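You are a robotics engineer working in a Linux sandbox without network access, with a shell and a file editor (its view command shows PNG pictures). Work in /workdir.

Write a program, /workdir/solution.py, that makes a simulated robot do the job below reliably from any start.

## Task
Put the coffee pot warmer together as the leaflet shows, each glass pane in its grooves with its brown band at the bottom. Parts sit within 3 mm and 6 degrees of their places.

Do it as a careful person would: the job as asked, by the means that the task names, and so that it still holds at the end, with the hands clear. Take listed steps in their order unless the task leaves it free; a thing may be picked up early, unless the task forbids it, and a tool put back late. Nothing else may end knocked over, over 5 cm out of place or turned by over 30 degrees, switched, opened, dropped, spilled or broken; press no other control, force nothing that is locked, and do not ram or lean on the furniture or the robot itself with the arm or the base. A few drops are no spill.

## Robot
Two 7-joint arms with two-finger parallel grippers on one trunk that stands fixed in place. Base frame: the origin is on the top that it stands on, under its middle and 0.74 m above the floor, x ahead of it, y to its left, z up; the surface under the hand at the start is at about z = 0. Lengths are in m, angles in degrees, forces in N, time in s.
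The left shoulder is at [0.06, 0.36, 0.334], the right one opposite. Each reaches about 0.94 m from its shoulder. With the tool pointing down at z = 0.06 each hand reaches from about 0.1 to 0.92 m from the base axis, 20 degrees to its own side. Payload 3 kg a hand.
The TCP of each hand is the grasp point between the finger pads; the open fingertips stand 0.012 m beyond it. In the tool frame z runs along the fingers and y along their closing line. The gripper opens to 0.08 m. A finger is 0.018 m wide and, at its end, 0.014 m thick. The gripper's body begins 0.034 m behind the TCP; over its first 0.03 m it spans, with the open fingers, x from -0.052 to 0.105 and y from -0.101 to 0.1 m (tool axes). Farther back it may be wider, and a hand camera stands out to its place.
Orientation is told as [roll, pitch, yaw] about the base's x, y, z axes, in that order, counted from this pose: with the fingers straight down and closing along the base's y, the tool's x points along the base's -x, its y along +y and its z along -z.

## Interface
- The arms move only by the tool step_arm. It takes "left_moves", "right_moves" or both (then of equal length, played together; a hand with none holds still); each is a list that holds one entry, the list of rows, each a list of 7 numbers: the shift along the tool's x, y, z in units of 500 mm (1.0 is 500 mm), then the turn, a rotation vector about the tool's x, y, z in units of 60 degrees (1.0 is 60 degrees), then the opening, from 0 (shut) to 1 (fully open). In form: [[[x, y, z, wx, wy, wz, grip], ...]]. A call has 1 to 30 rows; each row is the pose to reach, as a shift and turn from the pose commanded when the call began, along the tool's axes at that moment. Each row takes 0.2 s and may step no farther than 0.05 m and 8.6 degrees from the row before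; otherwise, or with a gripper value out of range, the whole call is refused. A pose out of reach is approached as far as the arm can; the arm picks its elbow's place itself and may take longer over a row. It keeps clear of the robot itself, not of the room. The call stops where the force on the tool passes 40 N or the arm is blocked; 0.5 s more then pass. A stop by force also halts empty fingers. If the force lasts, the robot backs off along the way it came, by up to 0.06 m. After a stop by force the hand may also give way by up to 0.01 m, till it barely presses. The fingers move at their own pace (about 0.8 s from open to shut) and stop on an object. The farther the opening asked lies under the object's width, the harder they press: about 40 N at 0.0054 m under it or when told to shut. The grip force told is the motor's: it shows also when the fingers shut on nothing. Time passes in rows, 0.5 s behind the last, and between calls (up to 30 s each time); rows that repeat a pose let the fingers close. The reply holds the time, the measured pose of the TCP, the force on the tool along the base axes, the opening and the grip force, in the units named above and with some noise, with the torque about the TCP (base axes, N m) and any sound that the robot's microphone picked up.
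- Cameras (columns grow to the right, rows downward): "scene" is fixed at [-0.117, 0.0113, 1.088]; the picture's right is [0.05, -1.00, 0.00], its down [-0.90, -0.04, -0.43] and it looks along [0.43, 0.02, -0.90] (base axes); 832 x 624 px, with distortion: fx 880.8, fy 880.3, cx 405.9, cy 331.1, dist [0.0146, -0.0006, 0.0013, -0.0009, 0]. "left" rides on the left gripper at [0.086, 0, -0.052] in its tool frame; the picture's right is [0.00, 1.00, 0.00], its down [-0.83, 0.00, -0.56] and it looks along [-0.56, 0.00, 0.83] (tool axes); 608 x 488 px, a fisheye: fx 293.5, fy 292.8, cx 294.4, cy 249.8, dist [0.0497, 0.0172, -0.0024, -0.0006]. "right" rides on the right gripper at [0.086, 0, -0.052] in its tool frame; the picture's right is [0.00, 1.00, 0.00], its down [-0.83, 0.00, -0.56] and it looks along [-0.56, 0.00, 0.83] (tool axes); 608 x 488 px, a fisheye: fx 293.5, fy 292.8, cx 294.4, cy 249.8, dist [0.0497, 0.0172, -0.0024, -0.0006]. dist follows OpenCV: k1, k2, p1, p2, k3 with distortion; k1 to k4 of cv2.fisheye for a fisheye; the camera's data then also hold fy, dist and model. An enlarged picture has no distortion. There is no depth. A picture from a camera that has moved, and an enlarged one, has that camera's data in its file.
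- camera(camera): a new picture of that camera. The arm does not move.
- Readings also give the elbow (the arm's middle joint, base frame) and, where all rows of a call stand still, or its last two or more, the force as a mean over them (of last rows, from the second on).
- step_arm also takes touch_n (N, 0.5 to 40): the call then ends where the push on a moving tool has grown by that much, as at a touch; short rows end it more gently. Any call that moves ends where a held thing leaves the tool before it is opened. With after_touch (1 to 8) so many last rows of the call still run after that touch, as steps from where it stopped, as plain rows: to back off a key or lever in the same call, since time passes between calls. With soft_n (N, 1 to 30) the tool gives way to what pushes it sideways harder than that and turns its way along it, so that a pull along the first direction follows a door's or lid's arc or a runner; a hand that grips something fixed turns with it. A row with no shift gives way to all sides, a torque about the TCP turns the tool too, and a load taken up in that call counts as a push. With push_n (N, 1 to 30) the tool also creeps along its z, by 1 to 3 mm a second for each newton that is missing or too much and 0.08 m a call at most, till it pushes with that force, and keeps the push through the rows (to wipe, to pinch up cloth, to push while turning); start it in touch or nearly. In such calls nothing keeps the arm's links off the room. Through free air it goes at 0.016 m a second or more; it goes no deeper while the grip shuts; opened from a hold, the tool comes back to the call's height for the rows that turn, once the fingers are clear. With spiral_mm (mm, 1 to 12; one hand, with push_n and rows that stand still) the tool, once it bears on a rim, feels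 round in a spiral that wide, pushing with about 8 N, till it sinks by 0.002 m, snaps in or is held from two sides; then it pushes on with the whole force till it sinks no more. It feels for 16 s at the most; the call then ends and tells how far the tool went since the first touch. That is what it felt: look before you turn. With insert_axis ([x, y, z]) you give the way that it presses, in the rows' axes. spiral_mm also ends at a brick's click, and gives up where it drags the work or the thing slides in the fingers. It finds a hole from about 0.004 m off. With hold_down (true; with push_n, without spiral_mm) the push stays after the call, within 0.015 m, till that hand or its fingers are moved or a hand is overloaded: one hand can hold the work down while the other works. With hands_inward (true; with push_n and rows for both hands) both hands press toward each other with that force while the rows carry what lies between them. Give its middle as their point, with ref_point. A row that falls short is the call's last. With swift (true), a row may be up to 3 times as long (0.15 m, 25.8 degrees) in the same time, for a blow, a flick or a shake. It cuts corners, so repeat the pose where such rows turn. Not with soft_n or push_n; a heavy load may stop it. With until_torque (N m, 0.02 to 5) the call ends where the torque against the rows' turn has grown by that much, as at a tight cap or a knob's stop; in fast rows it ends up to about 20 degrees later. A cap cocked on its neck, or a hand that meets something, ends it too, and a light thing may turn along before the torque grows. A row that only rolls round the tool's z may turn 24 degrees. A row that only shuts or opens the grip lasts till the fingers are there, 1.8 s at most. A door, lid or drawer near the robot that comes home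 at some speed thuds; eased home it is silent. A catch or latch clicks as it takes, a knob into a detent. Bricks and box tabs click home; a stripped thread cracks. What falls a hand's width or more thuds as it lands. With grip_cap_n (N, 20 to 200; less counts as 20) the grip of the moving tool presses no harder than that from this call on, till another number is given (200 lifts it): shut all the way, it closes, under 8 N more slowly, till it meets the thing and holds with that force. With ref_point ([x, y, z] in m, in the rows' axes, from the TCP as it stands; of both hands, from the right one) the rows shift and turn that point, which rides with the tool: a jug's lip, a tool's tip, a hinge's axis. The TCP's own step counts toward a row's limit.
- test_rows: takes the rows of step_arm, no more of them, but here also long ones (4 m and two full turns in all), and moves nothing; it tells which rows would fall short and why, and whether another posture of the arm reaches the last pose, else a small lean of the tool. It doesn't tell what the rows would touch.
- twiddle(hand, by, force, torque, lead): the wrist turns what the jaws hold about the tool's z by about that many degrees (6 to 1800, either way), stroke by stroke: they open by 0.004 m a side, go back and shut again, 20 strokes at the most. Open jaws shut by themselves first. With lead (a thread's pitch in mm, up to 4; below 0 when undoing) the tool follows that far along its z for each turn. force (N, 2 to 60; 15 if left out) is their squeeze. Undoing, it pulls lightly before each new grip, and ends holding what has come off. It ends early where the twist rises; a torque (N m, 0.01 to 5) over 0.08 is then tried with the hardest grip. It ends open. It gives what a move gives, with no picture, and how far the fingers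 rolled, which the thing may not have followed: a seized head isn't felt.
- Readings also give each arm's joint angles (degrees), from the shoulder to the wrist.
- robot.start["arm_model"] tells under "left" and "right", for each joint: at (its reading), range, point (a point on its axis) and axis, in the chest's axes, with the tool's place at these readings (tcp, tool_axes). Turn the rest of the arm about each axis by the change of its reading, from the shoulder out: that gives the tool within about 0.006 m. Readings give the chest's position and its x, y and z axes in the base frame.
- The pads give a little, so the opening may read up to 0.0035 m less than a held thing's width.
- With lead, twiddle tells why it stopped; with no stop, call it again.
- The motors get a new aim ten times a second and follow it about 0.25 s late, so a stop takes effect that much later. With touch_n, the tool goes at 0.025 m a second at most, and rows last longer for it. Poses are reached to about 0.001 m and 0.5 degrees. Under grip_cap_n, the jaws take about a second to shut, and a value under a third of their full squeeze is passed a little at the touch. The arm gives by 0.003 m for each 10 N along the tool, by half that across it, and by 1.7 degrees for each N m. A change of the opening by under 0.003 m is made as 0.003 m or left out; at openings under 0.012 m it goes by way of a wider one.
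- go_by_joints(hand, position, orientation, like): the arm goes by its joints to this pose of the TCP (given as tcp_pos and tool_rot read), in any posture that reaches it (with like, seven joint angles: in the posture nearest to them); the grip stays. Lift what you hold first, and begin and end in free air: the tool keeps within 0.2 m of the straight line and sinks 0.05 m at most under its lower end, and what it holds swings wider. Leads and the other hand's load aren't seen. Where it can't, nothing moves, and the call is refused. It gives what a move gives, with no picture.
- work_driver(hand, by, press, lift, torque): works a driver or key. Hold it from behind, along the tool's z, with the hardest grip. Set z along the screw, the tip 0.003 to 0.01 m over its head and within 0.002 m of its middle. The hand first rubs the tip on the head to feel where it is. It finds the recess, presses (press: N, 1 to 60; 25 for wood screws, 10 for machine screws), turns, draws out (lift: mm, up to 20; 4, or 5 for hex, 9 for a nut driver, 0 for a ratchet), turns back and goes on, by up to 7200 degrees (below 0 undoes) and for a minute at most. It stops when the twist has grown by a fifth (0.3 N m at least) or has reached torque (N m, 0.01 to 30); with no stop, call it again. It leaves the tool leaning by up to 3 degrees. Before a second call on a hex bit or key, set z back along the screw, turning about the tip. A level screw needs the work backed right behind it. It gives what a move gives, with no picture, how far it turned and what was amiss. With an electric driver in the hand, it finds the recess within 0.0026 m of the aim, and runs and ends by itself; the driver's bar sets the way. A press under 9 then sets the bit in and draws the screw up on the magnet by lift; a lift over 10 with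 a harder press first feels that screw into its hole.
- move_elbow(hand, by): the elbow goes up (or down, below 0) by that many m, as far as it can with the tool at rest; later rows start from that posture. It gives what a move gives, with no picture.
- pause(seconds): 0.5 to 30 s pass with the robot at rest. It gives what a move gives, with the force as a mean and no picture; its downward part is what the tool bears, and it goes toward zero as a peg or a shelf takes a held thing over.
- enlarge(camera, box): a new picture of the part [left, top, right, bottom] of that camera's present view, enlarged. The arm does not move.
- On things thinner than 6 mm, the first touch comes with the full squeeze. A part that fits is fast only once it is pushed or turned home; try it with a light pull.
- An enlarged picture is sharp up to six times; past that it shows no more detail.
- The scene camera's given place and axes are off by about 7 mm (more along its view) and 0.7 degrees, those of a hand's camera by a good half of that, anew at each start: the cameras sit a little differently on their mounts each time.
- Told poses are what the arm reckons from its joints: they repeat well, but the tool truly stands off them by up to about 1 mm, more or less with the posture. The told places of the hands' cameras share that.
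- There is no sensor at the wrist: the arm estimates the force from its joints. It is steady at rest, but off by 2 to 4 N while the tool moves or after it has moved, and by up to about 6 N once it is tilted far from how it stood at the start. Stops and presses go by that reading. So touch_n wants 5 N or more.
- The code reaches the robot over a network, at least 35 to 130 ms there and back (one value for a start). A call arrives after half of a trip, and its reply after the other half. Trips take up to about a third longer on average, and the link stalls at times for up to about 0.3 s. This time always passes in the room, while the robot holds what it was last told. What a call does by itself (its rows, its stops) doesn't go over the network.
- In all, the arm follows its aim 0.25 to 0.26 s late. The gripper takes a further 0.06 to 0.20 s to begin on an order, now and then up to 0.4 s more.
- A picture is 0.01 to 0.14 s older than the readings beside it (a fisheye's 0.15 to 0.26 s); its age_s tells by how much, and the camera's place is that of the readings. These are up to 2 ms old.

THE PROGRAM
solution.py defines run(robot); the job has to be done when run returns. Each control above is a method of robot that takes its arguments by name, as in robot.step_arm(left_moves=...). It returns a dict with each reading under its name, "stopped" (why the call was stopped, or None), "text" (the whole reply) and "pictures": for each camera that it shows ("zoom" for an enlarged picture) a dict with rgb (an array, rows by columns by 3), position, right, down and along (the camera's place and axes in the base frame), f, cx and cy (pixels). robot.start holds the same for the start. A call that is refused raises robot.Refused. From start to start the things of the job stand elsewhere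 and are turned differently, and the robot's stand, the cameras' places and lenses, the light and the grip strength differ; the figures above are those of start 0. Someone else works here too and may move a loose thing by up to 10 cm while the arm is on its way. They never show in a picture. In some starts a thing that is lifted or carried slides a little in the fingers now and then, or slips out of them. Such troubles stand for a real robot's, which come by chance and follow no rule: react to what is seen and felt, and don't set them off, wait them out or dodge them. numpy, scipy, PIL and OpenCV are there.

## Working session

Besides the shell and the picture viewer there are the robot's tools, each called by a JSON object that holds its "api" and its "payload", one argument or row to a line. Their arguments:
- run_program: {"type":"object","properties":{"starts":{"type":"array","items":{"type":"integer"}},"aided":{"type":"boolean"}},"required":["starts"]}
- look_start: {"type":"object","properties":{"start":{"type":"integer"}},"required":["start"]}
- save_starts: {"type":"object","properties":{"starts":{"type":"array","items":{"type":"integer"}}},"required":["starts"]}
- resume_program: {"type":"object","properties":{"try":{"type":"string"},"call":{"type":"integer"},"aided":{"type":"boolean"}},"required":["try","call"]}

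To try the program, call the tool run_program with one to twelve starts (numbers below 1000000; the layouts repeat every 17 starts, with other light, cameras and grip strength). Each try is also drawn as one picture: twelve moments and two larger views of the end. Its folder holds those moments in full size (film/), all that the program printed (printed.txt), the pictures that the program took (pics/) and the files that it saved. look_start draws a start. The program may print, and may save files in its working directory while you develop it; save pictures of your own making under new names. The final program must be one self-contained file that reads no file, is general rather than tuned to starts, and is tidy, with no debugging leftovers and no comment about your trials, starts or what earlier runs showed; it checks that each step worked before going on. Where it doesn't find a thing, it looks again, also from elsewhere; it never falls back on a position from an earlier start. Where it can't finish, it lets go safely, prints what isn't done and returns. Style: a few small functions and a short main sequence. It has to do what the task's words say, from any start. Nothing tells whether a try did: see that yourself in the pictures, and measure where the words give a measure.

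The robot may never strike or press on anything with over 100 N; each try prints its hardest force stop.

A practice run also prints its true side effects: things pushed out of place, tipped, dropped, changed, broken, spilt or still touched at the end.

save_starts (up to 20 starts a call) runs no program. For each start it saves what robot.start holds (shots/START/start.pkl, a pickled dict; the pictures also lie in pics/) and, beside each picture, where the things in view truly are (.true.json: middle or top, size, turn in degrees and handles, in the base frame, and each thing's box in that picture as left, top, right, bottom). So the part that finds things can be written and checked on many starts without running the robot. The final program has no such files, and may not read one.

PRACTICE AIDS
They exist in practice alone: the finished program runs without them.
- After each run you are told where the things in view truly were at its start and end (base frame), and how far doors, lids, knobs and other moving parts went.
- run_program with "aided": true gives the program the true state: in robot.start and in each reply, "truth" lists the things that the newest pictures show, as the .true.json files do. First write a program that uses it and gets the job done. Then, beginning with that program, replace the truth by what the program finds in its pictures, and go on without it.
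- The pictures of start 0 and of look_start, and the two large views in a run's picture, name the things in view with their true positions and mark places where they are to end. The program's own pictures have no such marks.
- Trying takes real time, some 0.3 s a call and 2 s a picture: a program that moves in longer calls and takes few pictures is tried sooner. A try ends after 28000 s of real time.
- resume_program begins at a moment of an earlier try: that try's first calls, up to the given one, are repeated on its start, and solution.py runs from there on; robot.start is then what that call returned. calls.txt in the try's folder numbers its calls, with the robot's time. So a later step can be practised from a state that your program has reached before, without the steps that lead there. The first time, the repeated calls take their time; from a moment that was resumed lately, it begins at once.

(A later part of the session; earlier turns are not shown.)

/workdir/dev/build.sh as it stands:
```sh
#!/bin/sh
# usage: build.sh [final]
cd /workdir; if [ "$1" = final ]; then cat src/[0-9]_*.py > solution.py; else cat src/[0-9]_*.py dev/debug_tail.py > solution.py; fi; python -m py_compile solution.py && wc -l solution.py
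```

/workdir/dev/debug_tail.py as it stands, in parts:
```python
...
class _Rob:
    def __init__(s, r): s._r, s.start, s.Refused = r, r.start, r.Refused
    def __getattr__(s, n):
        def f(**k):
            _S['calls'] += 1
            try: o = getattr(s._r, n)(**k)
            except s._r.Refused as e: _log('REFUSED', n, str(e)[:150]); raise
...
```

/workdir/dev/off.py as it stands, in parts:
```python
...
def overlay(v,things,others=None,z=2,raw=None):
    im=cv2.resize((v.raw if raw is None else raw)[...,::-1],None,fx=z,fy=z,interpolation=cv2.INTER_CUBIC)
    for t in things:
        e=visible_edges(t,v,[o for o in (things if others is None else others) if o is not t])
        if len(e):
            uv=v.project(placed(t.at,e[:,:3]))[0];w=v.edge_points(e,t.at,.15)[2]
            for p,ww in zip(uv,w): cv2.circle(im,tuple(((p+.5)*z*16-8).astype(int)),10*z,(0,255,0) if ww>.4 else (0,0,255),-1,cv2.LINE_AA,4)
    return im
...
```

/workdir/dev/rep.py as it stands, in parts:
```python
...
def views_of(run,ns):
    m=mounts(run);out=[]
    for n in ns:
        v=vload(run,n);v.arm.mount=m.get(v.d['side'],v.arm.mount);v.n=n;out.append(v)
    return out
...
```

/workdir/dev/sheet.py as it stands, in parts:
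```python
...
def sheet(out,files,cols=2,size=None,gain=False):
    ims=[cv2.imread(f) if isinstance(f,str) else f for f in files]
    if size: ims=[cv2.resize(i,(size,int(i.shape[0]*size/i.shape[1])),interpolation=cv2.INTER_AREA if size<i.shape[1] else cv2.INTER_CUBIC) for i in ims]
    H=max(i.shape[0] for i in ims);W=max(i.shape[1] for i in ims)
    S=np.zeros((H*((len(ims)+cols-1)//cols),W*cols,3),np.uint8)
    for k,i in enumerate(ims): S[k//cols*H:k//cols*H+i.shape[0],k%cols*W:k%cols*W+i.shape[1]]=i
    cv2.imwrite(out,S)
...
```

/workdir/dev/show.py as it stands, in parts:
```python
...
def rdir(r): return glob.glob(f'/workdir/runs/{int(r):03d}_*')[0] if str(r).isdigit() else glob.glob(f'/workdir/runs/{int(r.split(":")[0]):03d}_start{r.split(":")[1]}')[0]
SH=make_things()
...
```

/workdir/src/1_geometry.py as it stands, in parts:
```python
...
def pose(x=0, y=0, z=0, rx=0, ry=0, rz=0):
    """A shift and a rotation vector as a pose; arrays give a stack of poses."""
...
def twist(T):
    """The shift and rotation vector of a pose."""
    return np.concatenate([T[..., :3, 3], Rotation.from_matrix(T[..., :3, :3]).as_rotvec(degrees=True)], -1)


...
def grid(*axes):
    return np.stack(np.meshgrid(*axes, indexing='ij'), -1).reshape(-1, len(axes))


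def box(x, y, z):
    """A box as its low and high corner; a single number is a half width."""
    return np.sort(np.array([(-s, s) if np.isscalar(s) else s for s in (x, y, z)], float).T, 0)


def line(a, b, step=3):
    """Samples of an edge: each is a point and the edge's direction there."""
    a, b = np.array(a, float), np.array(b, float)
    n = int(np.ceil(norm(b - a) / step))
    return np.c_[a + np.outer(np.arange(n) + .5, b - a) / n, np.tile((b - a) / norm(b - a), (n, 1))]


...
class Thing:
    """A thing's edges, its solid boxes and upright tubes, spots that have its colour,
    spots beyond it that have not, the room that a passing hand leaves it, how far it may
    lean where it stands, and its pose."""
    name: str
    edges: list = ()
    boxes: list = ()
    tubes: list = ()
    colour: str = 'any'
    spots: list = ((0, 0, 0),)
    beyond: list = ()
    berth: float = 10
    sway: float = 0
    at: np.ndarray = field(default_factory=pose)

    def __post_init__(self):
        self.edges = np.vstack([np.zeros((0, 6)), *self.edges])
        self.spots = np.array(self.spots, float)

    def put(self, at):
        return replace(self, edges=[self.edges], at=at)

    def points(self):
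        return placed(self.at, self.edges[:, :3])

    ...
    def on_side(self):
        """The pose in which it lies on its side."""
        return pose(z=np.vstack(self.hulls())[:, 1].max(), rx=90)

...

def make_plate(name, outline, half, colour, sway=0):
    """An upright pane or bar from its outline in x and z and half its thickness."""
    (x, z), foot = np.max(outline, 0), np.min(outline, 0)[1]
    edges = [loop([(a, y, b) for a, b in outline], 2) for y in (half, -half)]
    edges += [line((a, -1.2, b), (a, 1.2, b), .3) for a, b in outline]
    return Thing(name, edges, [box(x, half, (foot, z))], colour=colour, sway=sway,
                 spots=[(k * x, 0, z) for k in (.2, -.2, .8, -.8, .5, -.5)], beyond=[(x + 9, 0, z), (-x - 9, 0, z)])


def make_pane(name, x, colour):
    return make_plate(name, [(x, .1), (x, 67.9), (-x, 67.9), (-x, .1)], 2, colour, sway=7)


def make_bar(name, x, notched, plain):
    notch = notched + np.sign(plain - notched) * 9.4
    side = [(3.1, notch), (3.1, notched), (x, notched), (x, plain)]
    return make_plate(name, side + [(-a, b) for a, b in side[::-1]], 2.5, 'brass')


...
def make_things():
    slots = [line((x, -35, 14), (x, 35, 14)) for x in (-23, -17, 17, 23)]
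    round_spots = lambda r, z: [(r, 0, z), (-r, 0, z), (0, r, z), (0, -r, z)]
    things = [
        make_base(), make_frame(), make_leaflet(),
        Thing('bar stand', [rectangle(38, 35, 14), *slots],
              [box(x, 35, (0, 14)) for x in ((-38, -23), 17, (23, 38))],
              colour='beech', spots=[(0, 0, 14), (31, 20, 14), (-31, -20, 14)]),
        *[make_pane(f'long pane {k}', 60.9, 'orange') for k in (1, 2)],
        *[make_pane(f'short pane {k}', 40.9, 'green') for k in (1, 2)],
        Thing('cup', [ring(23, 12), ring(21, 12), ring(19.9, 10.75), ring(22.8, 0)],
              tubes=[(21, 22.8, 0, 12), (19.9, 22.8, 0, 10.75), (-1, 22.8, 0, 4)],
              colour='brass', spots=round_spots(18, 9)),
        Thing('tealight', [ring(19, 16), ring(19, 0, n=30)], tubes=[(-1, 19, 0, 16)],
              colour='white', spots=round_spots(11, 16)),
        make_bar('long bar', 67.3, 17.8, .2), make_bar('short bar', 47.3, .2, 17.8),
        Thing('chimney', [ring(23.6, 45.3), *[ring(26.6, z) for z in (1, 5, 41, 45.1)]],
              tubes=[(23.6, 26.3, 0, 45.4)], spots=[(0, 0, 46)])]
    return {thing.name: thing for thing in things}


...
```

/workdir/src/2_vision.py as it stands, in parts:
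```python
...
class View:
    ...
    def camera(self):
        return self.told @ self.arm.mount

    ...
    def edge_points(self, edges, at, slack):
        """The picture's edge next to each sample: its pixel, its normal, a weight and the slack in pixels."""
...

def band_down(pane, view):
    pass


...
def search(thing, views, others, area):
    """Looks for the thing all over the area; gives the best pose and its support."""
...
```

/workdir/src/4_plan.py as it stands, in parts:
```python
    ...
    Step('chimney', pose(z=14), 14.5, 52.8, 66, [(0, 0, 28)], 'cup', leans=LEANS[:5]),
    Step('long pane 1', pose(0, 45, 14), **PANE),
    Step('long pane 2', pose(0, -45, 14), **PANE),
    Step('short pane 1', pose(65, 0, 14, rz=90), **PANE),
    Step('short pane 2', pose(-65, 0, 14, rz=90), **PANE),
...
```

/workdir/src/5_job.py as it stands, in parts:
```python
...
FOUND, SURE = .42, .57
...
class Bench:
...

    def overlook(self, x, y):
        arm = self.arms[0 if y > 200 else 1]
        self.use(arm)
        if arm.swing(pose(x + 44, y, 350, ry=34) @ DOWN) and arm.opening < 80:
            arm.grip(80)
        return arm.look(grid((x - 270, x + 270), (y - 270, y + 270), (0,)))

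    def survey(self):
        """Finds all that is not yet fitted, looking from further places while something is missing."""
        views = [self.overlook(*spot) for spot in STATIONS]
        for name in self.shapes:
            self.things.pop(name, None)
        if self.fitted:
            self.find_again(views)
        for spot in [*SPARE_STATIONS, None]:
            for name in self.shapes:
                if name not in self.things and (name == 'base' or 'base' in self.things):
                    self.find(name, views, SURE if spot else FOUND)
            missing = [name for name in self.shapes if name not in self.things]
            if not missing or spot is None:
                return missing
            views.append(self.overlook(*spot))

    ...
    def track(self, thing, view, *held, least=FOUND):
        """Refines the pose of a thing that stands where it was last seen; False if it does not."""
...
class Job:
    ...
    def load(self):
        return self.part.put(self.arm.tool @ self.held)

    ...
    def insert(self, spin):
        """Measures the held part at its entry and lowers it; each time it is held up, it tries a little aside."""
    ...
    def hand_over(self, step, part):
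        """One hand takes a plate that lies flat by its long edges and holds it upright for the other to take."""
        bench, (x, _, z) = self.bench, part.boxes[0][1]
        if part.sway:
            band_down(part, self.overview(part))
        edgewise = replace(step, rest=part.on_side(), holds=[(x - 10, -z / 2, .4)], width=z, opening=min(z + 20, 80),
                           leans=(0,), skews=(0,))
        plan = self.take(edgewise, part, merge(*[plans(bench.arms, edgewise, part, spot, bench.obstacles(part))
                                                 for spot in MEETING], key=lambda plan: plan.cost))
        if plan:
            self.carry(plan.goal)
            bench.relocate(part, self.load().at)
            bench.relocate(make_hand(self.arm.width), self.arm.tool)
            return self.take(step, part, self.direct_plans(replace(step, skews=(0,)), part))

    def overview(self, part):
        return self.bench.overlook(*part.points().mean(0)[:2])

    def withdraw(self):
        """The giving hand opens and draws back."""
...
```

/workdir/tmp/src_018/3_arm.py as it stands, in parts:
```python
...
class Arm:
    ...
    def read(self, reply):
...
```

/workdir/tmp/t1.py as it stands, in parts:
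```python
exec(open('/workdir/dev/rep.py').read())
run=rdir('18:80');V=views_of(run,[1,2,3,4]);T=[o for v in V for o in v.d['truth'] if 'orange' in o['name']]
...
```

View /workdir/tmp/show.png

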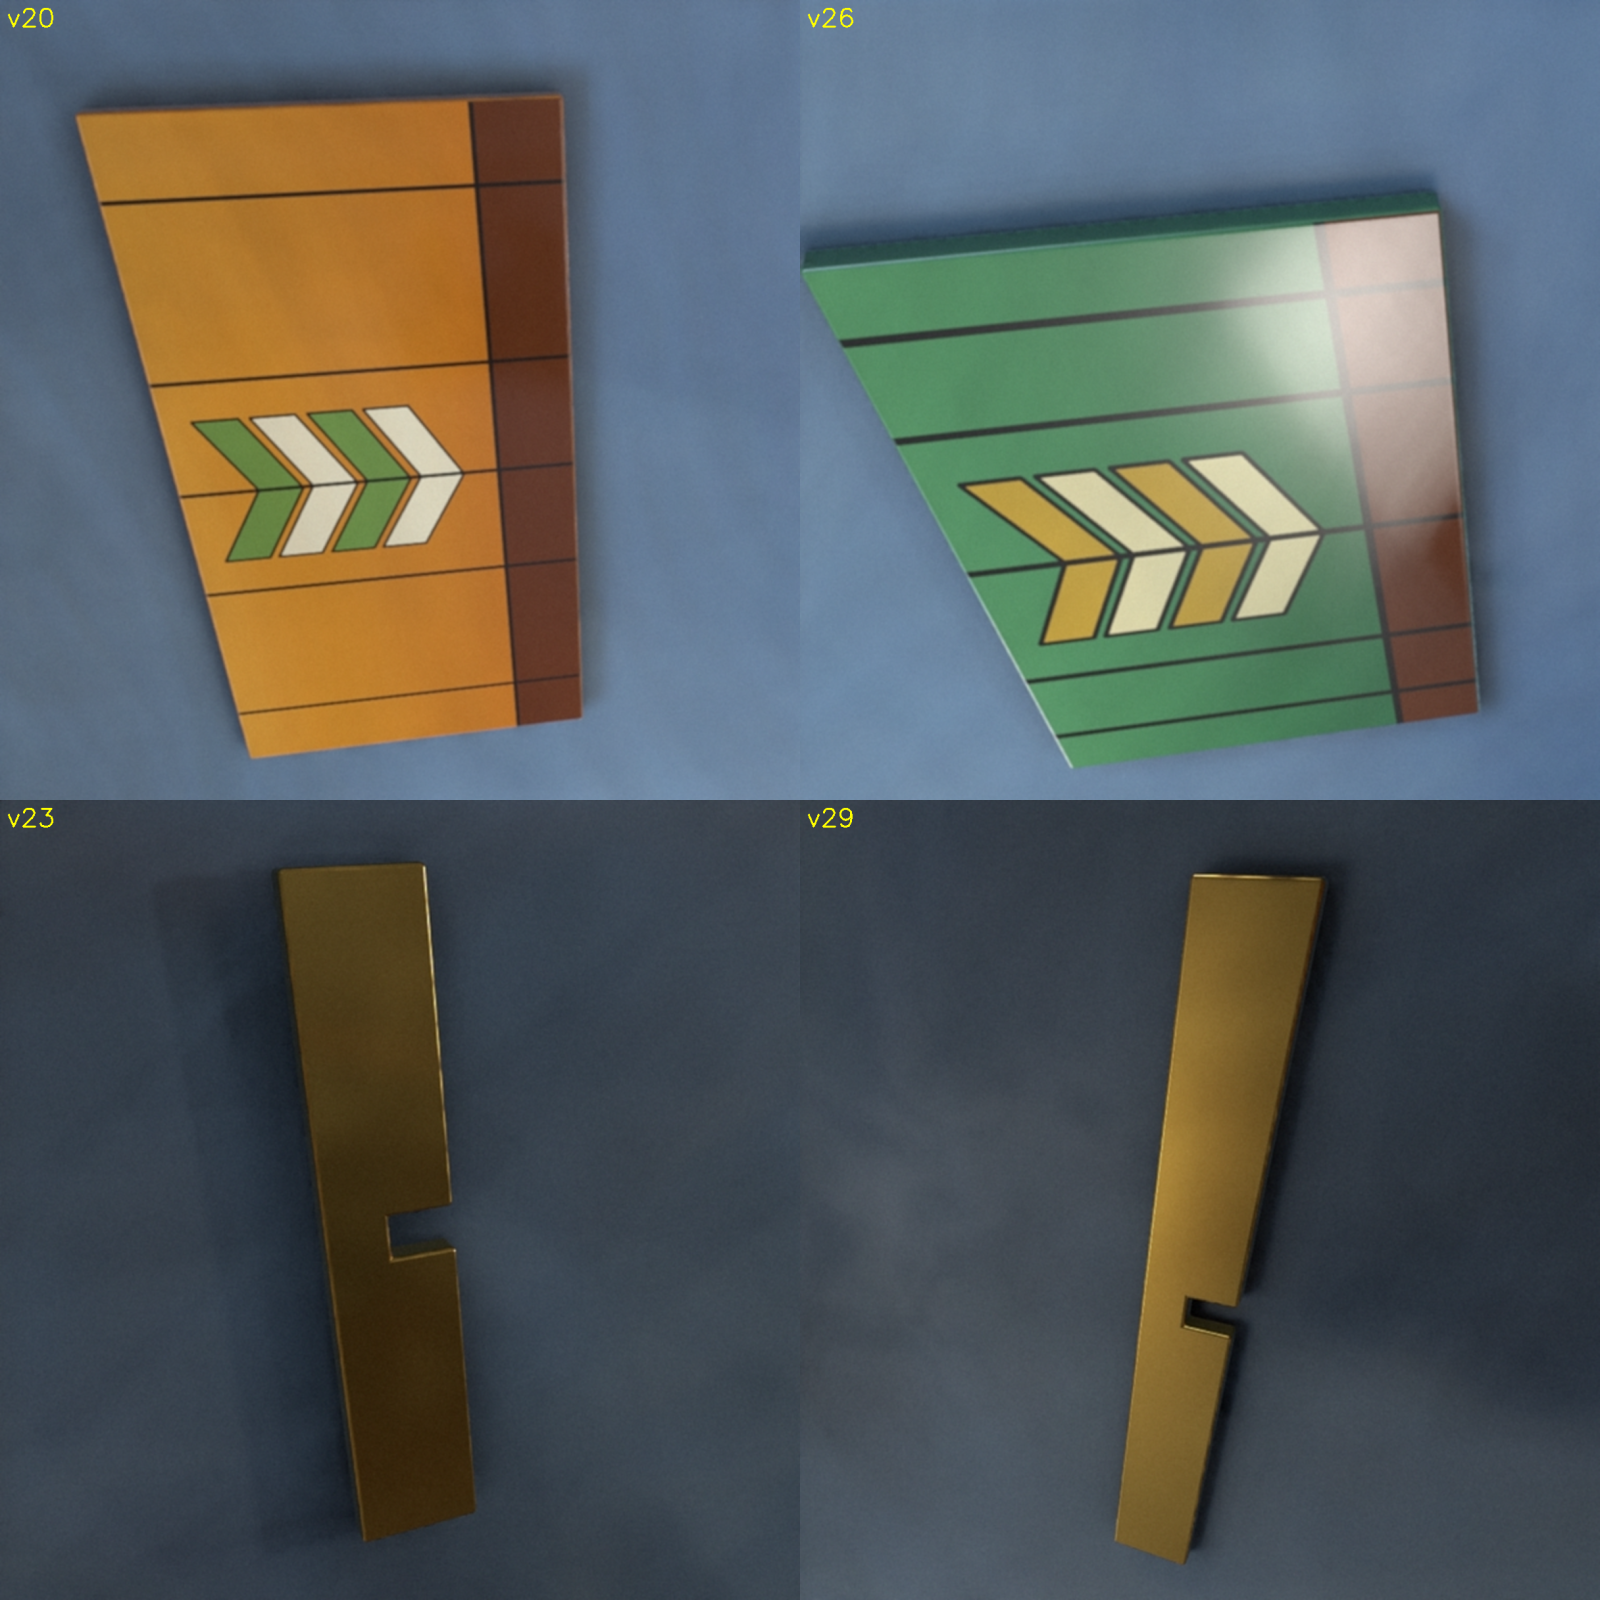

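```bash
cd /workdir && export OMP_NUM_THREADS=1 && cat > tmp/e1.py <<'EOF'
import sys; sys.path.insert(0,'dev'); from ed import *
sub('src/1_geometry.py',
 ('''    spots beyond it that have not, the room that a passing hand leaves it, how far it may
    lean where it stands, and its pose."""''','''    spots beyond it that have not, edges that tell its foot from its top, the room that a
    passing hand leaves it, how far it may lean where it stands, and its pose."""'''),
 ("    beyond: list = ()\n","    beyond: list = ()\n    mark: list = ()\n"),
 ("def make_plate(name, outline, half, colour, sway=0):\n    \"\"\"An upright pane or bar from its outline in x and z and half its thickness.\"\"\"",
  "def make_plate(name, outline, mark, half, colour, sway=0):\n    \"\"\"An upright pane or bar from its outline and its mark in x and z, and half its thickness.\"\"\""),
 ("    return Thing(name, edges, [box(x, half, (foot, z))], colour=colour, sway=sway,\n",
  "    mark = [line((a, half, b), (c, half, d), 1) for (a, b), (c, d) in zip(mark, mark[1:])]\n    return Thing(name, edges, [box(x, half, (foot, z))], colour=colour, sway=sway, mark=np.vstack(mark),\n"),
 ("(-x, 67.9), (-x, .1)], 2, colour, sway=7)","(-x, 67.9), (-x, .1)], [(x, 14), (-x, 14)], 2, colour, sway=7)"),
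 ("    return make_plate(name, side + [(-a, b) for a, b in side[::-1]], 2.5, 'brass')",
  "    outline = side + [(-a, b) for a, b in side[::-1]]\n    return make_plate(name, outline, outline[-2:] + outline[:2], 2.5, 'brass')"))
sub('src/2_vision.py',
 ("def band_down(pane, view):\n    pass\n",
  '''def by_its_mark(plate, view):
    """Of the two poses in which a flat plate has the same outline, the one that its band or notch bears out."""
    poses = plate.at, plate.at @ pose(z=plate.boxes[0][:, 2].sum(), ry=180)
    return max(poses, key=lambda at: view.edge_points(plate.mark, at, 1)[2].mean())
'''))
sub('src/5_job.py',
 ("    def overlook(self, x, y):\n","    def overlook(self, x, y, half=270):\n"),
 ("grid((x - 270, x + 270), (y - 270, y + 270), (0,))","grid((x - half, x + half), (y - half, y + half), (0,))"),
 ("SURE if spot else FOUND","SURE if spot and self.calibrated else FOUND"),
 ("        if part.sway:\n            band_down(part, self.overview(part))\n",
  "        view = bench.overlook(*part.points().mean(0)[:2], half=75)\n        bench.track(part, view)\n        part.at = by_its_mark(part, view)\n"),
 ("    def overview(self, part):\n        return self.bench.overlook(*part.points().mean(0)[:2])\n\n",""))
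EOF
python tmp/e1.py && dev/build.sh && cat dev/off.py && cat > tmp/t_flat.py <<'EOF'
exec(open('/workdir/dev/rep.py').read())
for r,items in (('19:84',((20,'long pane 1'),(23,'short bar'),(26,'short pane 1'),(29,'long bar'),(32,'chimney'))),('19:79',((15,'long pane 1'),(18,'short pane 1'),(21,'long bar'),(24,'chimney')))):
    run=rdir(r);files=[]
    for n,name in items:
        v=views_of(run,[n])[0];t=SH[name]
        c=v.camera; ray=c[:3,2]; p=c[:3,3]-ray*c[2,3]/ray[2]
        area=grid(np.arange(-120,120,3.),np.arange(-120,120,3.))+p[:2]
        t0=time.time()
        at,s=search(t.put(t.on_side()),[v],[],area)
        at0,s0=search(t.put(pose(z=6*('pane' in name))),[v],[],area)
        out=f'{r} {name} lying {s:.2f} upright {s0:.2f} {twist(at).round(1)} {time.time()-t0:.0f}s'
        if not t.tubes:
            ps=at,at@pose(z=t.boxes[0][:,2].sum(),ry=180)
            out+=str([v.edge_points(t.mark,a,1)[2].mean().round(2) for a in ps])
            at=by_its_mark(t.put(at),v)
            if 'pane' in name:
                for z in np.arange(11,17,.5): out+=f' {z}:{v.edge_points(t.mark+(0,0,z-14,0,0,0),at,.15)[2].mean():.2f}'
        print(out)
        files.append(overlay(v,[t.put(at)]))
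    sheet(f'/workdir/tmp/flat{r[-2:]}.png',files,3,600)
EOF
python tmp/t_flat.py
```

```text
1322 solution.py
"""offline helpers: load src modules + saved pictures"""
import pickle,glob,sys,time,os
sys.path.insert(0,'/workdir/dev')
for f in sorted(glob.glob('/workdir/src/[0-9]_*.py')): exec(compile(open(f).read(),f,'exec'))
from sheet import sheet
np.set_printoptions(suppress=True,linewidth=200,precision=2)
class FakeArm:
    def __init__(s): s.mount=pose();s.table_colour=None
def toolpose(l,h):
    T=pose(*np.array(l[h+'_tcp_pos'])*1000);T[:3,:3]=Rotation.from_euler('xyz',l[h+'_tool_rot'],degrees=True).as_matrix()@np.diag([-1.,1,-1]);return T
def load(f,arms):
    d=pickle.load(open(f,'rb'));l=d['last'];p=d['pic']
    h=min(('left','right'),key=lambda h:norm(np.array(l[h+'_tcp_pos'])-p['position']))
    a=arms.setdefault(h,FakeArm());a.tool=toolpose(l,h);a.width=l[h+'_gripper_width']*1000
    v=View(p,a);v.last=l;v.raw=p['rgb']
    if a.table_colour is None: a.table_colour=np.median(v.rgb.reshape(-1,3),0)+4
    return v
def overlay(v,things,others=None,z=2,raw=None):
    im=cv2.resize((v.raw if raw is None else raw)[...,::-1],None,fx=z,fy=z,interpolation=cv2.INTER_CUBIC)
    for t in things:
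        e=visible_edges(t,v,[o for o in (things if others is None else others) if o is not t])
        if len(e):
            uv=v.project(placed(t.at,e[:,:3]))[0];w=v.edge_points(e,t.at,.15)[2]
            for p,ww in zip(uv,w): cv2.circle(im,tuple(((p+.5)*z*16-8).astype(int)),10*z,(0,255,0) if ww>.4 else (0,0,255),-1,cv2.LINE_AA,4)
    return im
KEY={'pane stand':'pane stand','base':'warmer base','frame':'crown','leaflet':'leaflet','bar stand':'bar stand','long pane':'orange','short pane':'green','cup':'candle cup','tealight':'tealight','long bar':'long brass','short bar':'short brass','chimney':'chimney'}
def truth_err(t,truth):
    key=KEY[t.name.rstrip(' 12')];c=[o for o in truth if key in o['name']]
    if not c: return None
    o=min(c,key=lambda o:norm(np.array(o['centre'][:2])*1000-t.at[:2,3]))
    yaw=np.degrees(np.arctan2(t.at[1,0],t.at[0,0]))
    return np.r_[t.at[:2,3]-np.array(o['centre'][:2])*1000,t.at[2,3]-o['foot_top_z'][0]*1000,0 if t.tubes else (yaw-o['yaw']+45)%90-45]
def sdir(s): return f'/workdir/runs/00{4 if s<9 else 5}_start{17+s}'
def all_truth(s):
    out={}
    for f in glob.glob(sdir(s)+'/survey*.pkl'):
        for o in pickle.load(open(f,'rb'))['last']['truth']: out[o['name'],tuple(o['centre'])]=o
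    for o in pickle.load(open(sdir(s)+'/truth0.pkl','rb')): out[o['name'],tuple(o['centre'])]=o
    return list(out.values())
19:84 long pane 1 lying 0.69 upright 0.48 [ 521.5 -482.9    1.4   67.2  -72.7  -72.8] 1s[np.float64(0.16), np.float64(0.94)] 11.0:0.01 11.5:0.01 12.0:0.01 12.5:0.34 13.0:0.61 13.5:0.73 14.0:0.38 14.5:0.01 15.0:0.01 15.5:0.02 16.0:0.02 16.5:0.02
19:84 short bar lying 0.56 upright 0.28 [308.4 483.8   2.2  89.6   9.5   9.5] 1s[np.float64(0.96), np.float64(0.36)]
19:84 short pane 1 lying 0.51 upright 0.00 [ 277.  -378.8    1.4   34.2  107.   107. ] 1s[np.float64(0.65), np.float64(0.26)] 11.0:0.03 11.5:0.02 12.0:0.01 12.5:0.28 13.0:0.20 13.5:0.07 14.0:0.59 14.5:0.03 15.0:0.02 15.5:0.03 16.0:0.03 16.5:0.02
19:84 long bar lying 0.64 upright 0.30 [471.7 481.2   1.8  72.3  64.3  64.2] 1s[np.float64(0.99), np.float64(0.44)]
19:84 chimney lying 0.66 upright 0.28 [108.4 145.4  26.7  63.8  77.   77.1] 1s
19:79 long pane 1 lying 0.78 upright 0.63 [522.6 476.1   1.3  66.9 -72.8 -72.7] 1s[np.float64(0.16), np.float64(0.96)] 11.0:0.01 11.5:0.01 12.0:0.00 12.5:0.13 13.0:0.89 13.5:0.51 14.0:0.59 14.5:0.01 15.0:0.01 15.5:0.01 16.0:0.01 16.5:0.02
19:79 short pane 1 lying 0.71 upright 0.56 [ 379.7 -455.     1.3   79.5  -50.3  -50.5] 1s[np.float64(0.94), np.float64(0.22)] 11.0:0.09 11.5:0.08 12.0:0.10 12.5:0.19 13.0:0.11 13.5:0.01 14.0:0.52 14.5:0.24 15.0:0.02 15.5:0.03 16.0:0.05 16.5:0.03
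19:79 long bar lying 0.66 upright 0.34 [290.9 481.3   1.9  71.5  65.8  65.7] 1s[np.float64(0.97), np.float64(0.39)]
19:79 chimney lying 0.65 upright 0.20 [460.2 301.9  26.7  85.8  31.6  31.6] 1s
```

```bash
cd /workdir && sed -i 's/\[(x, 14), (-x, 14)\]/[(x, 13.5), (-x, 13.5)]/' src/1_geometry.py && dev/build.sh
```

```text
1322 solution.py
```

View /workdir/tmp/flat84.png

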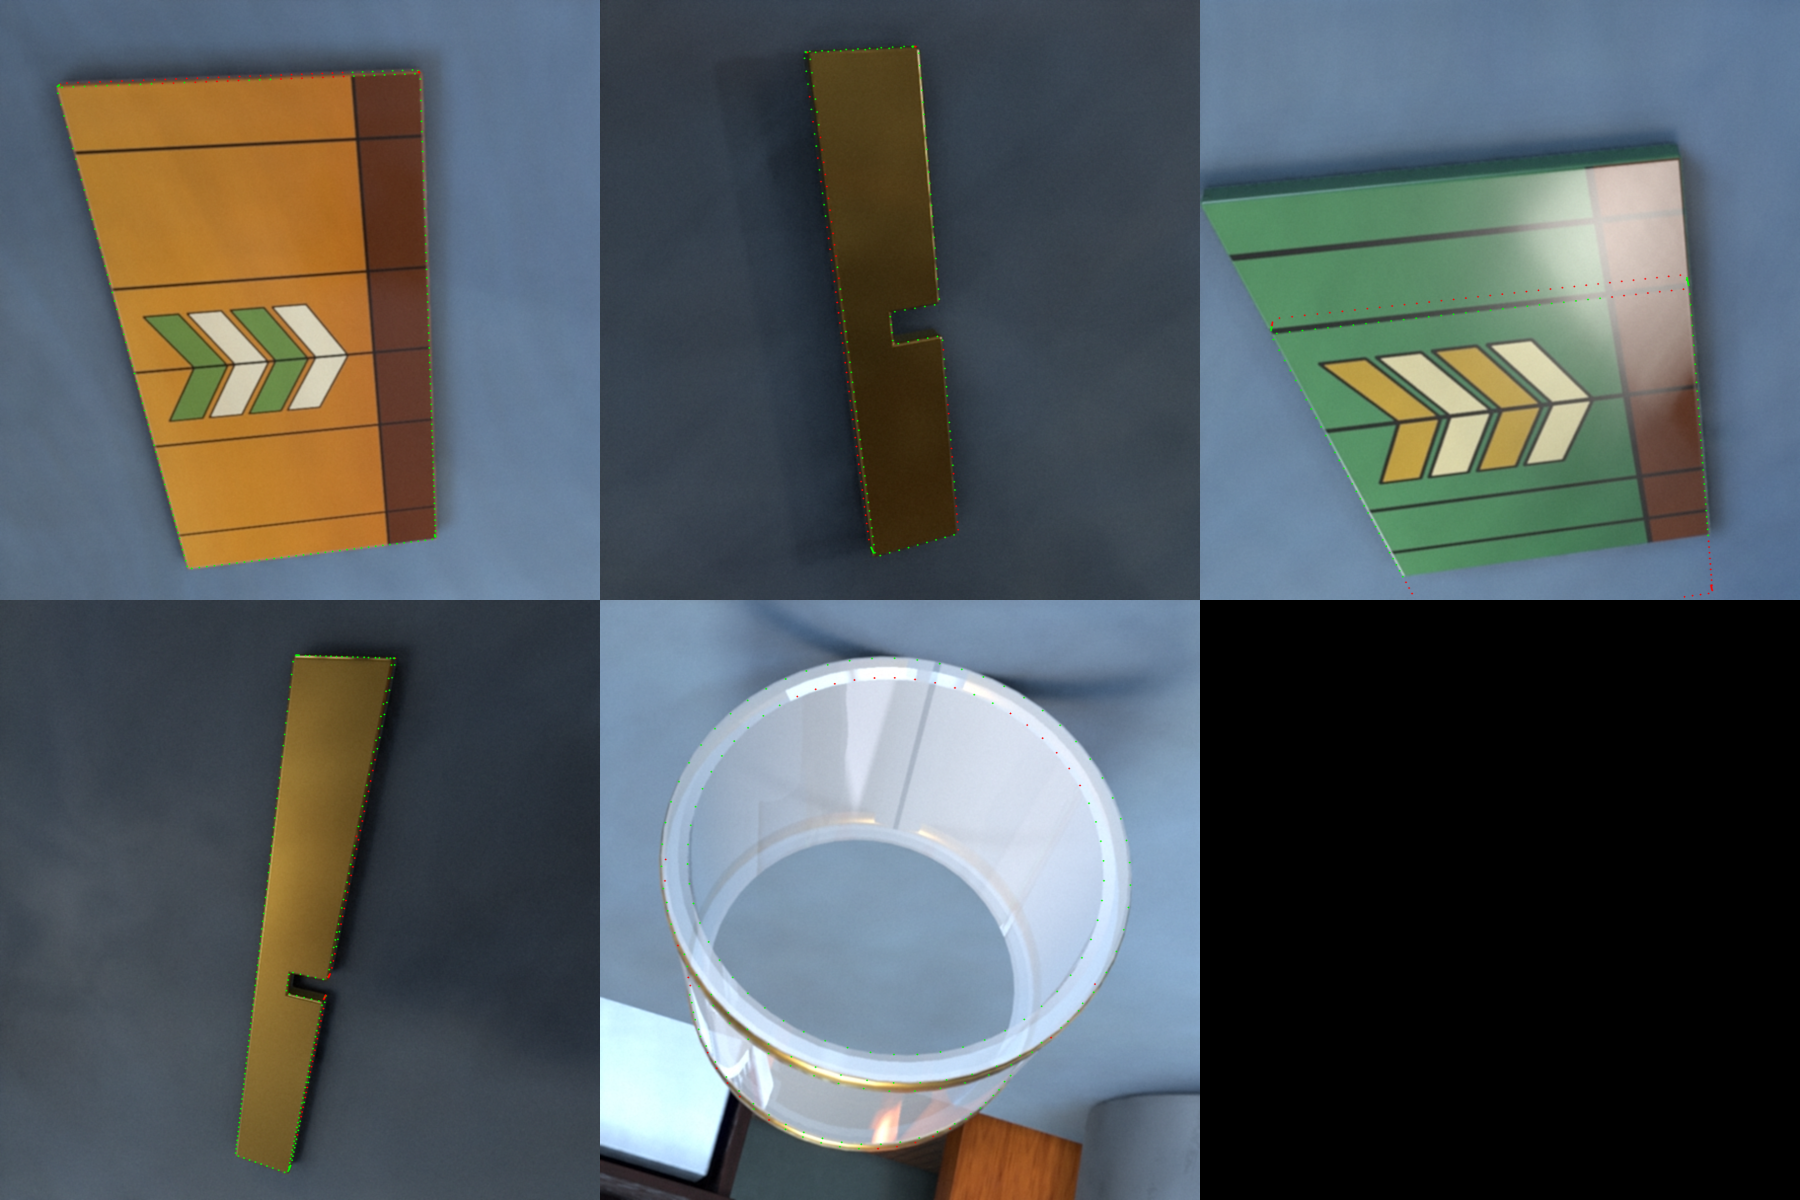

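{"api": "resume_program", "payload": {
  "try": "019_start84",
  "call": 219,
  "aided": true
}}

```text
start 84: the program crashed; ended at 512 s after 0 calls; force stops 0; side effects: none; picture: runs/020_start84/film.png
truly, at the start (base frame, m): brass candle cup middle [0.43, 0.337, 0.006], turned 99.0 degrees; white tealight middle [0.469, 0.01, 0.008], turned 100.0 degrees; short glass chimney middle [0.175, 0.117, 0.023], turned -173.0 degrees; short green glass pane middle [0.313, 0.244, 0.04], turned -110.0 degrees; short green glass pane middle [0.35, 0.23, 0.04], turned -110.0 degrees; long orange glass pane middle [0.388, 0.216, 0.04], turned -110.0 degrees; long orange glass pane middle [0.425, 0.202, 0.04], turned -110.0 degrees; bronze crown frame middle [0.415, -0.168, 0.008], turned 14.0 degrees; long brass grate bar middle [0.14, 0.002, 0.009], turned -48.0 degrees; short brass grate bar middle [0.108, -0.148, 0.009], turned -12.0 degrees; leaflet middle [0.643, 0.029, 0.133], turned -90.0 degrees; bronze warmer base middle [0.315, 0.02, 0.047], turned -90.0 degrees; beech pane stand middle [0.369, 0.223, 0.01], turned -110.0 degrees; beech bar stand middle [0.275, -0.17, 0.007], turned -90.0 degrees
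truly, at the end (base frame, m): brass candle cup middle [0.43, 0.337, 0.006], turned 99.0 degrees; white tealight middle [0.469, 0.01, 0.008], turned 100.0 degrees; short green glass pane middle [0.314, -0.364, 0.002], turned -35.0 degrees; short green glass pane middle [0.35, 0.23, 0.04], turned -110.0 degrees; long orange glass pane middle [0.488, -0.48, 0.002], turned -95.0 degrees; long orange glass pane middle [0.425, 0.202, 0.04], turned -110.0 degrees; bronze crown frame middle [0.415, -0.168, 0.008], turned 14.0 degrees; long brass grate bar middle [0.48, 0.48, 0.003], turned -97.0 degrees; short brass grate bar middle [0.309, 0.474, 0.003], turned 12.0 degrees
Traceback (most recent call last):
  File "solution.py", line 1320, in run
    try: _run(_Rob(robot))
         ~~~~^^^^^^^^^^^^^
  File "solution.py", line 1225, in run
    job, troubles = Job(robot), Counter()
                    ~~~^^^^^^^
  File "solution.py", line 960, in __init__
    self.bench = Bench(robot)
                 ~~~~~^^^^^^^
  File "solution.py", line 840, in __init__
    self.arms = [Arm(robot, side, self.things) for side in ('left', 'right')]
                 ~~~^^^^^^^^^^^^^^^^^^^^^^^^^^
  File "solution.py", line 556, in __init__
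    self.lens = robot.start['pictures'][side]
                ~~~~~~~~~~~~~~~~~~~~~~~^^^^^^
KeyError: 'left'
```

```bash
cd /workdir && python - <<'EOF'
import sys; sys.path.insert(0,'dev'); from ed import *
sub('dev/debug_tail.py',("    def __init__(s, r): s._r, s.start, s.Refused = r, r.start, r.Refused\n",
"""    def __init__(s, r):
        s._r, s.start, s.Refused = r, r.start, r.Refused
        if not {'left', 'right'} <= set(r.start.get('pictures') or {}):
            s.start = dict(r.start, pictures={h: r.camera(camera=h)['pictures'][h] for h in ('left', 'right')})
"""))
EOF
dev/build.sh
```

```text
1325 solution.py
```

{"api": "resume_program", "payload": {
  "try": "019_start84",
  "call": 219,
  "aided": true
}}

```text
start 84: the program ran to its end; ended at 1120 s after 288 calls; force stops 0; side effects: none; picture: runs/021_start84/film.png
truly, at the start (base frame, m): brass candle cup middle [0.43, 0.337, 0.006], turned 99.0 degrees; white tealight middle [0.469, 0.01, 0.008], turned 100.0 degrees; short glass chimney middle [0.175, 0.117, 0.023], turned -173.0 degrees; short green glass pane middle [0.313, 0.244, 0.04], turned -110.0 degrees; short green glass pane middle [0.35, 0.23, 0.04], turned -110.0 degrees; long orange glass pane middle [0.388, 0.216, 0.04], turned -110.0 degrees; long orange glass pane middle [0.425, 0.202, 0.04], turned -110.0 degrees; bronze crown frame middle [0.415, -0.168, 0.008], turned 14.0 degrees; long brass grate bar middle [0.14, 0.002, 0.009], turned -48.0 degrees; short brass grate bar middle [0.108, -0.148, 0.009], turned -12.0 degrees; leaflet middle [0.643, 0.029, 0.133], turned -90.0 degrees; bronze warmer base middle [0.315, 0.02, 0.047], turned -90.0 degrees; beech pane stand middle [0.369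, 0.223, 0.01], turned -110.0 degrees; beech bar stand middle [0.275, -0.17, 0.007], turned -90.0 degrees
truly, at the end (base frame, m): short green glass pane middle [0.314, -0.364, 0.002], turned -35.0 degrees; short green glass pane middle [0.35, 0.23, 0.04], turned -110.0 degrees; long orange glass pane middle [0.488, -0.48, 0.002], turned -95.0 degrees; long orange glass pane middle [0.425, 0.202, 0.04], turned -110.0 degrees; long brass grate bar middle [0.48, 0.48, 0.003], turned -97.0 degrees; short brass grate bar middle [0.309, 0.474, 0.003], turned 12.0 degrees
the long pane 1 cannot be reached
the long pane 1 cannot be reached
the long pane 1 cannot be reached
the long pane 1 cannot be reached
Not done: long pane 1, long pane 2, short pane 1, short pane 2, frame, long bar, short bar
```

```bash
cd /workdir && grep -v "move True\|settle base" runs/021_start84/log.txt | cut -c1-190 | head -90
```

```text
[560s c28]   search base 0.47 at[311.73  23.43  -1.54 -89.68] 
[585s c42] mount right [-2.05  0.29 -8.45 -0.42  0.01 -0.1 ]
[619s c59] mount left [-0.43 -3.01 -4.59 -0.06 -0.05  0.08]
[619s c59]   search frame 0.77 at[ 414.66 -167.04    0.09   14.46] err[-0.3  1.   0.1] tilt0
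[619s c59]   search leaflet 0.70 at[645.4   32.18  -0.01 -90.25] err[  2.4   3.2 -67.6] tilt0
[619s c59]   search bar stand 0.74 at[ 275.18 -169.75    0.19 -179.89] 
[619s c59]   search long pane 1 0.65 at[ 426.09  202.96    6.   -110.01] err[ 0.9  1.  -0.1] tilt0
[619s c59]   search long pane 1 0.79 at[ 522.61 -482.22    1.85  -72.47] err[ 0.8  0.4 -0.2] tilt90
[619s c59]   search long pane 2 0.65 at[ 426.09  202.96    6.   -110.01] err[ 0.9  1.  -0.1] tilt0
[619s c59]   search long pane 2 0.50 at[345.19 195.25   2.14 116.4 ] err[-68.2  25.2 -37.9] tilt0
[619s c59]   search short pane 1 0.72 at[ 350.28  230.42    6.   -110.15] err[ 0.4  0.4 -0. ] tilt0
[619s c59]   search short pane 1 0.69 at[ 295.77 -391.06    1.79  107.28] err[ 1.3  0.7 -0.2] tilt90
[619s c59]   search short pane 2 0.33 at[ 297.06 -326.5     5.99   61.92] err[-16.5  37.2  37.9] tilt90
[619s c59]   search short pane 2 0.69 at[ 295.9  -391.45    1.69  107.59] err[ 1.2  0.5 -0.3] tilt90
[619s c59]   search cup 0.66 at[430.65 338.06  -0.03   0.  ] err[ 0.6  1.1 -0. ] tilt0
[619s c59]   search tealight 0.71 at[468.93  11.27  -0.01   0.  ] err[-0.1  1.3 -0. ] tilt0
[619s c59]   search long bar 0.49 at[ 512.7  -487.58   -0.03  -94.53] err[  32.7 -967.6    5.9] tilt90
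[619s c59]   search long bar 0.70 at[471.37 481.94   2.51  64.18] err[ 0.2  0.9 -0.5] tilt90
[619s c59]   search short bar 0.51 at[ 514.23 -467.7     0.     85.41] err[ 205.2 -941.7    5.9] tilt90
[619s c59]   search short bar 0.83 at[307.29 484.6    2.44   9.32] err[ 0.1  1.9 -0.6] tilt90
[619s c59]   search chimney 0.37 at[129.63 153.19  -0.04   0.  ] 
[619s c59]   search chimney 0.69 at[109.78 145.86  26.34  77.45] 
[670s c67]   v13 settle chimney 0.61 d[-0.27  0.28 -2.08  0.18 -0.33  0.  ] err[-1.  -0.6 -0.4] tilt90
[676s c70]   v14 settle chimney 0.64 d[ 0.18  0.08  0.66  0.02 -0.39  0.  ] err[-0.3 -0.4 -0.3] tilt90
[681s c73] grip right 0 -> 52.5 F28.5 at[149.6 152.5  28.7]
[682s c74] TOOK chimney ('right', np.float64(19.7), np.float64(105.0), array([ 2.46,  0.  , 42.26,  0.  , 55.  ,  0.  ]))
[690s c78]   v15 find_in_fingers chimney 0.78 d[ 0.96  0.67  0.21  0.07 -0.73  0.  ] err[ 0.2  1.1 -0.4] tilt1
[696s c82] grip right 66 -> 65.5 F0.0 at[151.8 150.5  42.7]
[698s c84] elbow [56.1 47.5 18.3 90.4 11.3 93.7 25.8]
[699s c86]   v16 settle chimney 0.81 d[-0.54 -0.14  0.07  0.   -0.01 -0.  ] err[-0.3  0.5 -0.3] tilt0
[699s c86] NOTE aside chimney True
[699s c86] NOTE aside long bar False
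[699s c86] NOTE aside short bar False
[717s c93]   v17 settle cup 0.78 d[-0.2  -1.24  0.73 -0.06  0.02 -0.  ] err[ 0.4 -0.2  0.7] tilt0
[723s c96]   v18 settle cup 0.77 d[ 0.14  0.19 -0.18  0.   -0.02 -0.  ] err[0.6 0.  0.5] tilt0
[727s c99] grip left 0 -> 45.2 F28.8 at[430.5 337.   18.2]
[728s c100] TOOK cup ('left', np.float64(8.8), np.float64(75.0), array([ 0. ,  0. , 17.3,  0. , -0. ,  0. ]))
[737s c104]   v19 find_in_fingers cup 0.76 d[ 0.03  0.88 -0.16  0.38 -0.06  0.  ] err[ 1.  -0.2 -0.1] tilt0
[744s c108]   v20 find_in_fingers cup 0.72 d[-0.39  0.89  0.15  0.42 -0.04  0.  ] err[0.9 0.4 0. ] tilt0
[750s c114] grip left 59 -> 59.2 F0.1 at[315.   20.4  27.1]
[753s c117] elbow [ 14.4  14.9  33.9 149.9 -24.7  19.6 -19.3]
[754s c119]   v21 settle cup 0.71 d[-0.75 -0.29  0.21  0.01 -0.15 -0.  ] err[0.9 0.  0.7] tilt0
[754s c119] FITTED cup [-0.75 -0.29  0.    0.    0.   -0.  ]
[754s c119] NOTE aside long bar False
[754s c119] NOTE aside short bar False
[773s c127]   v22 settle tealight 0.72 d[-1.11 -1.11  2.01  0.01  0.01 -0.  ] err[-1.2  0.2  2. ] tilt0
[779s c130]   v23 settle tealight 0.77 d[-0.81 -0.04 -0.25 -0.02 -0.04 -0.  ] err[-2.   0.1  1.8] tilt0
[783s c133] grip right 0 -> 37.0 F29.2 at[466.8  10.   22.2]
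[784s c134] TOOK tealight ('right', np.float64(8.4), np.float64(0.0), array([ 0. ,  0. , 20.5,  0. , -0. ,  0. ]))
[790s c137]   v24 find_in_fingers tealight 0.70 d[ 1.38  0.99 -3.53  0.17  0.6  -0.  ] err[-1.6 -0.5  1. ] tilt1
[790s c137] NOTE hold tealight v24 [ 1.38 -3.53  0.6 ] err[-1.6 -0.5  1. ] tilt1
[797s c141]   v25 find_in_fingers tealight 0.74 d[ 0.93  0.67 -3.18  0.44  0.33 -0.  ] err[-1.  -1.4  1.3] tilt0
[803s c147] grip right 51 -> 50.5 F0.0 at[314.5  18.6  39.7]
[807s c150] elbow [ 13.6  17.1  38.1 144.9 -26.   23.3 -15.8]
[808s c152]   v26 settle tealight 0.83 d[-0.07  0.1  -0.03  0.23 -0.29 -0.  ] err[-1.4 -0.7  0.8] tilt0
[808s c152] FITTED tealight [-0.82 -0.19  0.    0.    0.   -0.  ]
[808s c152] NOTE aside long bar False
[808s c152] NOTE aside short bar False
[814s c156]   v27 settle chimney 0.71 d[-1.36 -0.2   0.23 -0.03 -0.07 -0.  ] err[-1.1 -0.6 -0.1] tilt0
[816s c159]   v28 settle chimney 0.65 d[-0.08 -0.   -0.31 -0.02 -0.06 -0.  ] err[-1.2 -0.7 -0.4] tilt0
[820s c162] grip right 0 -> 53.0 F29.1 at[148.6 147.9  40.2]
[821s c163] TOOK chimney ('right', np.float64(7.2), np.float64(0.0), array([ 0.,  0., 40.,  0., -0.,  0.]))
[827s c166]   v29 find_in_fingers chimney 0.57 d[ 1.89  0.14  0.89  0.19 -0.58 -0.  ] err[-0.2 -0.1  1. ] tilt0
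[833s c170]   v30 find_in_fingers chimney 0.36 d[-0.07 -0.17  0.03  0.89  1.1   0.01] err[ 0.5  0.6 -0.6] tilt1
[833s c170] NOTE hold chimney v30 [-1.96 -0.84  1.68] err[ 0.5  0.6 -0.6] tilt1
[840s c176] grip right 66 -> 66.0 F0.1 at[315.6  19.4  53.4]
[843s c179] elbow [   9.    15.5   43.2  144.8  -21.6   25.7 -109.5]
[844s c181]   v31 settle chimney 0.71 d[ 1.27 -1.03  0.42 -0.47 -0.12  0.  ] err[-0.9 -0.8  0.2] tilt0
[844s c181] FITTED chimney [ 0.52 -1.32  0.    0.    0.    0.  ]
[844s c181] NOTE aside long bar False
[844s c181] NOTE aside short bar False
[855s c186] grip right 80 -> 80.0 F0.0 at[ 533.  -480.1  349.4]
[856s c188]   v32 settle long pane 1 0.82 d[ 0.22 -0.76  0.16  0.02 -0.21  0.01] err[ 0.6  0.3 -0.9] tilt90
[856s c188] TOOK long pane 1 None
[856s c188] TROUBLE the long pane 1 cannot be reached
[873s c196] grip left 80 -> 80.0 F0.1 at[354.2 390.2 349.8]
[906s c216]   search base 0.60 at[314.68  20.22  -0.01  90.18] 
[906s c216]   search frame 0.77 at[ 415.09 -167.21    0.1    14.47] err[0.1 0.8 0.1] tilt0
[906s c216]   search leaflet 0.63 at[644.9   28.61  -0.   -90.25] 
[906s c216]   search bar stand 0.70 at[ 275.74 -169.74    0.23 -179.86] err[0.7 0.3 0.2] tilt0
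[906s c216]   search long pane 1 0.65 at[425.88 203.28   5.95  69.98] err[ 0.7  1.3 -0.1] tilt0
[906s c216]   search long pane 1 0.79 at[ 522.67 -482.      1.93  -72.47] err[ 0.8  0.6 -0.1] tilt90
[906s c216]   search long pane 2 0.65 at[425.88 203.28   5.95  69.98] err[ 0.7  1.3 -0.1] tilt0
[906s c216]   search long pane 2 0.46 at[350.02 193.73   2.3  116.11] err[-63.1  23.5 -37.7] tilt0
[906s c216]   search short pane 1 0.71 at[ 349.83  231.01    6.   -110.1 ] err[ 0.1  0.9 -0. ] tilt0
[906s c216]   search short pane 1 0.69 at[ 294.59 -390.96    1.96  107.13] err[ 0.2  0.8 -0. ] tilt90
[906s c216]   search short pane 2 0.33 at[ 297.22 -326.15    5.98 -120.98] err[-16.6  37.7  37.9] tilt90
[906s c216]   search short pane 2 0.69 at[ 294.59 -390.96    1.96  107.13] err[ 0.2  0.8 -0. ] tilt90
[906s c216]   search long bar 0.44 at[366.4  261.88   0.02 159.87] err[-113.6 -218.1    5.9] tilt90
[906s c216]   search long bar 0.74 at[471.74 481.87   2.54  64.2 ] err[ 0.6  0.8 -0.5] tilt90
```

```bash
cd /workdir && cat dev/t_plan.py; ls shots | head -30; python - <<'EOF'
import pickle
d=pickle.load(open('/workdir/shots/1/start.pkl','rb'))
import numpy as np
np.set_printoptions(suppress=True,precision=3)
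for s in ('left','right'):
    print({k:np.array(v) for k,v in d['arm_model'][s].items() if k in('range','axis','point','at')})
EOF
```

```text
exec(open('/workdir/dev/off.py').read())
class R: pass
def world(s):
    truth=all_truth(s);things=make_things();used=[]
    for n,t in things.items():
        o=next(o for o in truth if KEY[n.rstrip(' 12')] in o['name'] and not any(o['name']==u['name'] and norm(np.subtract(o['centre'],u['centre']))<.01 for u in used));used.append(o)
        t.at=pose(*np.array(o['centre'][:2])*1000,o['foot_top_z'][0]*1000,rz=o['yaw']+(90 if n=='bar stand' else 0))
    things['pane stand']=make_pane_stand([t for n,t in things.items() if 'pane' in n]);return things
if __name__=='__main__':
  for s in map(int,sys.argv[1:]):
    r=R();r.start=pickle.load(open(f'/workdir/shots/{s}/start.pkl','rb'));arms=[Arm(r,'left'),Arm(r,'right')];things=world(s);fix=make_robot();out=[];t0=time.time()
    def desc(b): lean=np.degrees(np.arccos(-b.grasp[2,2]));return f'{b.arm.side[0]}{b.cost:.0f}'+(f'/{lean:.0f}°' if lean>1 else '')+(f'x{abs(b.grasp[0,3]):.0f}' if abs(b.grasp[0,3])>5 else '')+('T' if abs(b.spin[0,1])>.1 and 'bar' in st.part else '')
    start={n:t.at for n,t in things.items()}
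    for st in STEPS:
        p=things[st.part];oth=[t for t in things.values() if t is not p];goal=things['base'].at@st.goal
        pl=list(islice(plans(arms,st,p,goal,oth),1))
        o=desc(pl[0]) if pl else '-'
        if not pl or pl[0].cost>15:
            pl=list(islice(plans(arms,replace(st,leans=LEANS),p,raised(p.at,100),[t.put(start[t.name]) for t in oth]),1));o=st.part.upper()+f'({o}; early {desc(pl[0]) if pl else None})'
        out.append(o);p.at=goal
    print(s,' '.join(out),f'{time.time()-t0:.0f}s',flush=True)
0
1
10
11
12
13
14
15
16
2
3
4
5
6
7
8
9
{'at': array([ 10.78,  -9.48,   6.54, 134.89,   1.33,  54.54,  16.42]), 'range': array([[-164.,  164.],
       [ -99.,   99.],
       [-164.,  164.],
       [   6.,  174.],
       [-164.,  164.],
       [ -33.,  179.],
       [-209.,  119.]]), 'point': array([[0.06 , 0.36 , 0.   ],
       [0.06 , 0.36 , 0.   ],
       [0.009, 0.37 , 0.312],
       [0.086, 0.345, 0.325],
       [0.432, 0.241, 0.17 ],
       [0.432, 0.241, 0.17 ],
       [0.516, 0.216, 0.062]]), 'axis': array([[ 0.   ,  0.   , -1.   ],
       [ 0.187,  0.982,  0.   ],
       [ 0.162, -0.031, -0.986],
       [ 0.296,  0.955,  0.019],
       [-0.781,  0.231,  0.58 ],
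       [ 0.283,  0.959, -0.   ],
       [ 0.   ,  0.   ,  1.   ]])}
{'at': array([ 17.55,   7.15,   5.74, 122.05,  -0.9 ,  50.83,  23.84]), 'range': array([[-164.,  164.],
       [ -99.,   99.],
       [-164.,  164.],
       [   6.,  174.],
       [-164.,  164.],
       [ -33.,  179.],
       [-209.,  119.]]), 'point': array([[ 0.06 , -0.36 ,  0.   ],
       [ 0.06 , -0.36 ,  0.   ],
       [ 0.098, -0.348,  0.314],
       [ 0.173, -0.316,  0.303],
       [ 0.493, -0.176,  0.125],
       [ 0.493, -0.176,  0.125],
       [ 0.574, -0.14 ,  0.018]]), 'axis': array([[ 0.   ,  0.   ,  1.   ],
       [-0.301,  0.954,  0.   ],
       [ 0.119,  0.037,  0.992],
       [-0.395,  0.919,  0.013],
       [ 0.709,  0.313, -0.631],
       [-0.404,  0.915,  0.   ],
       [ 0.   ,  0.   , -1.   ]])}
```

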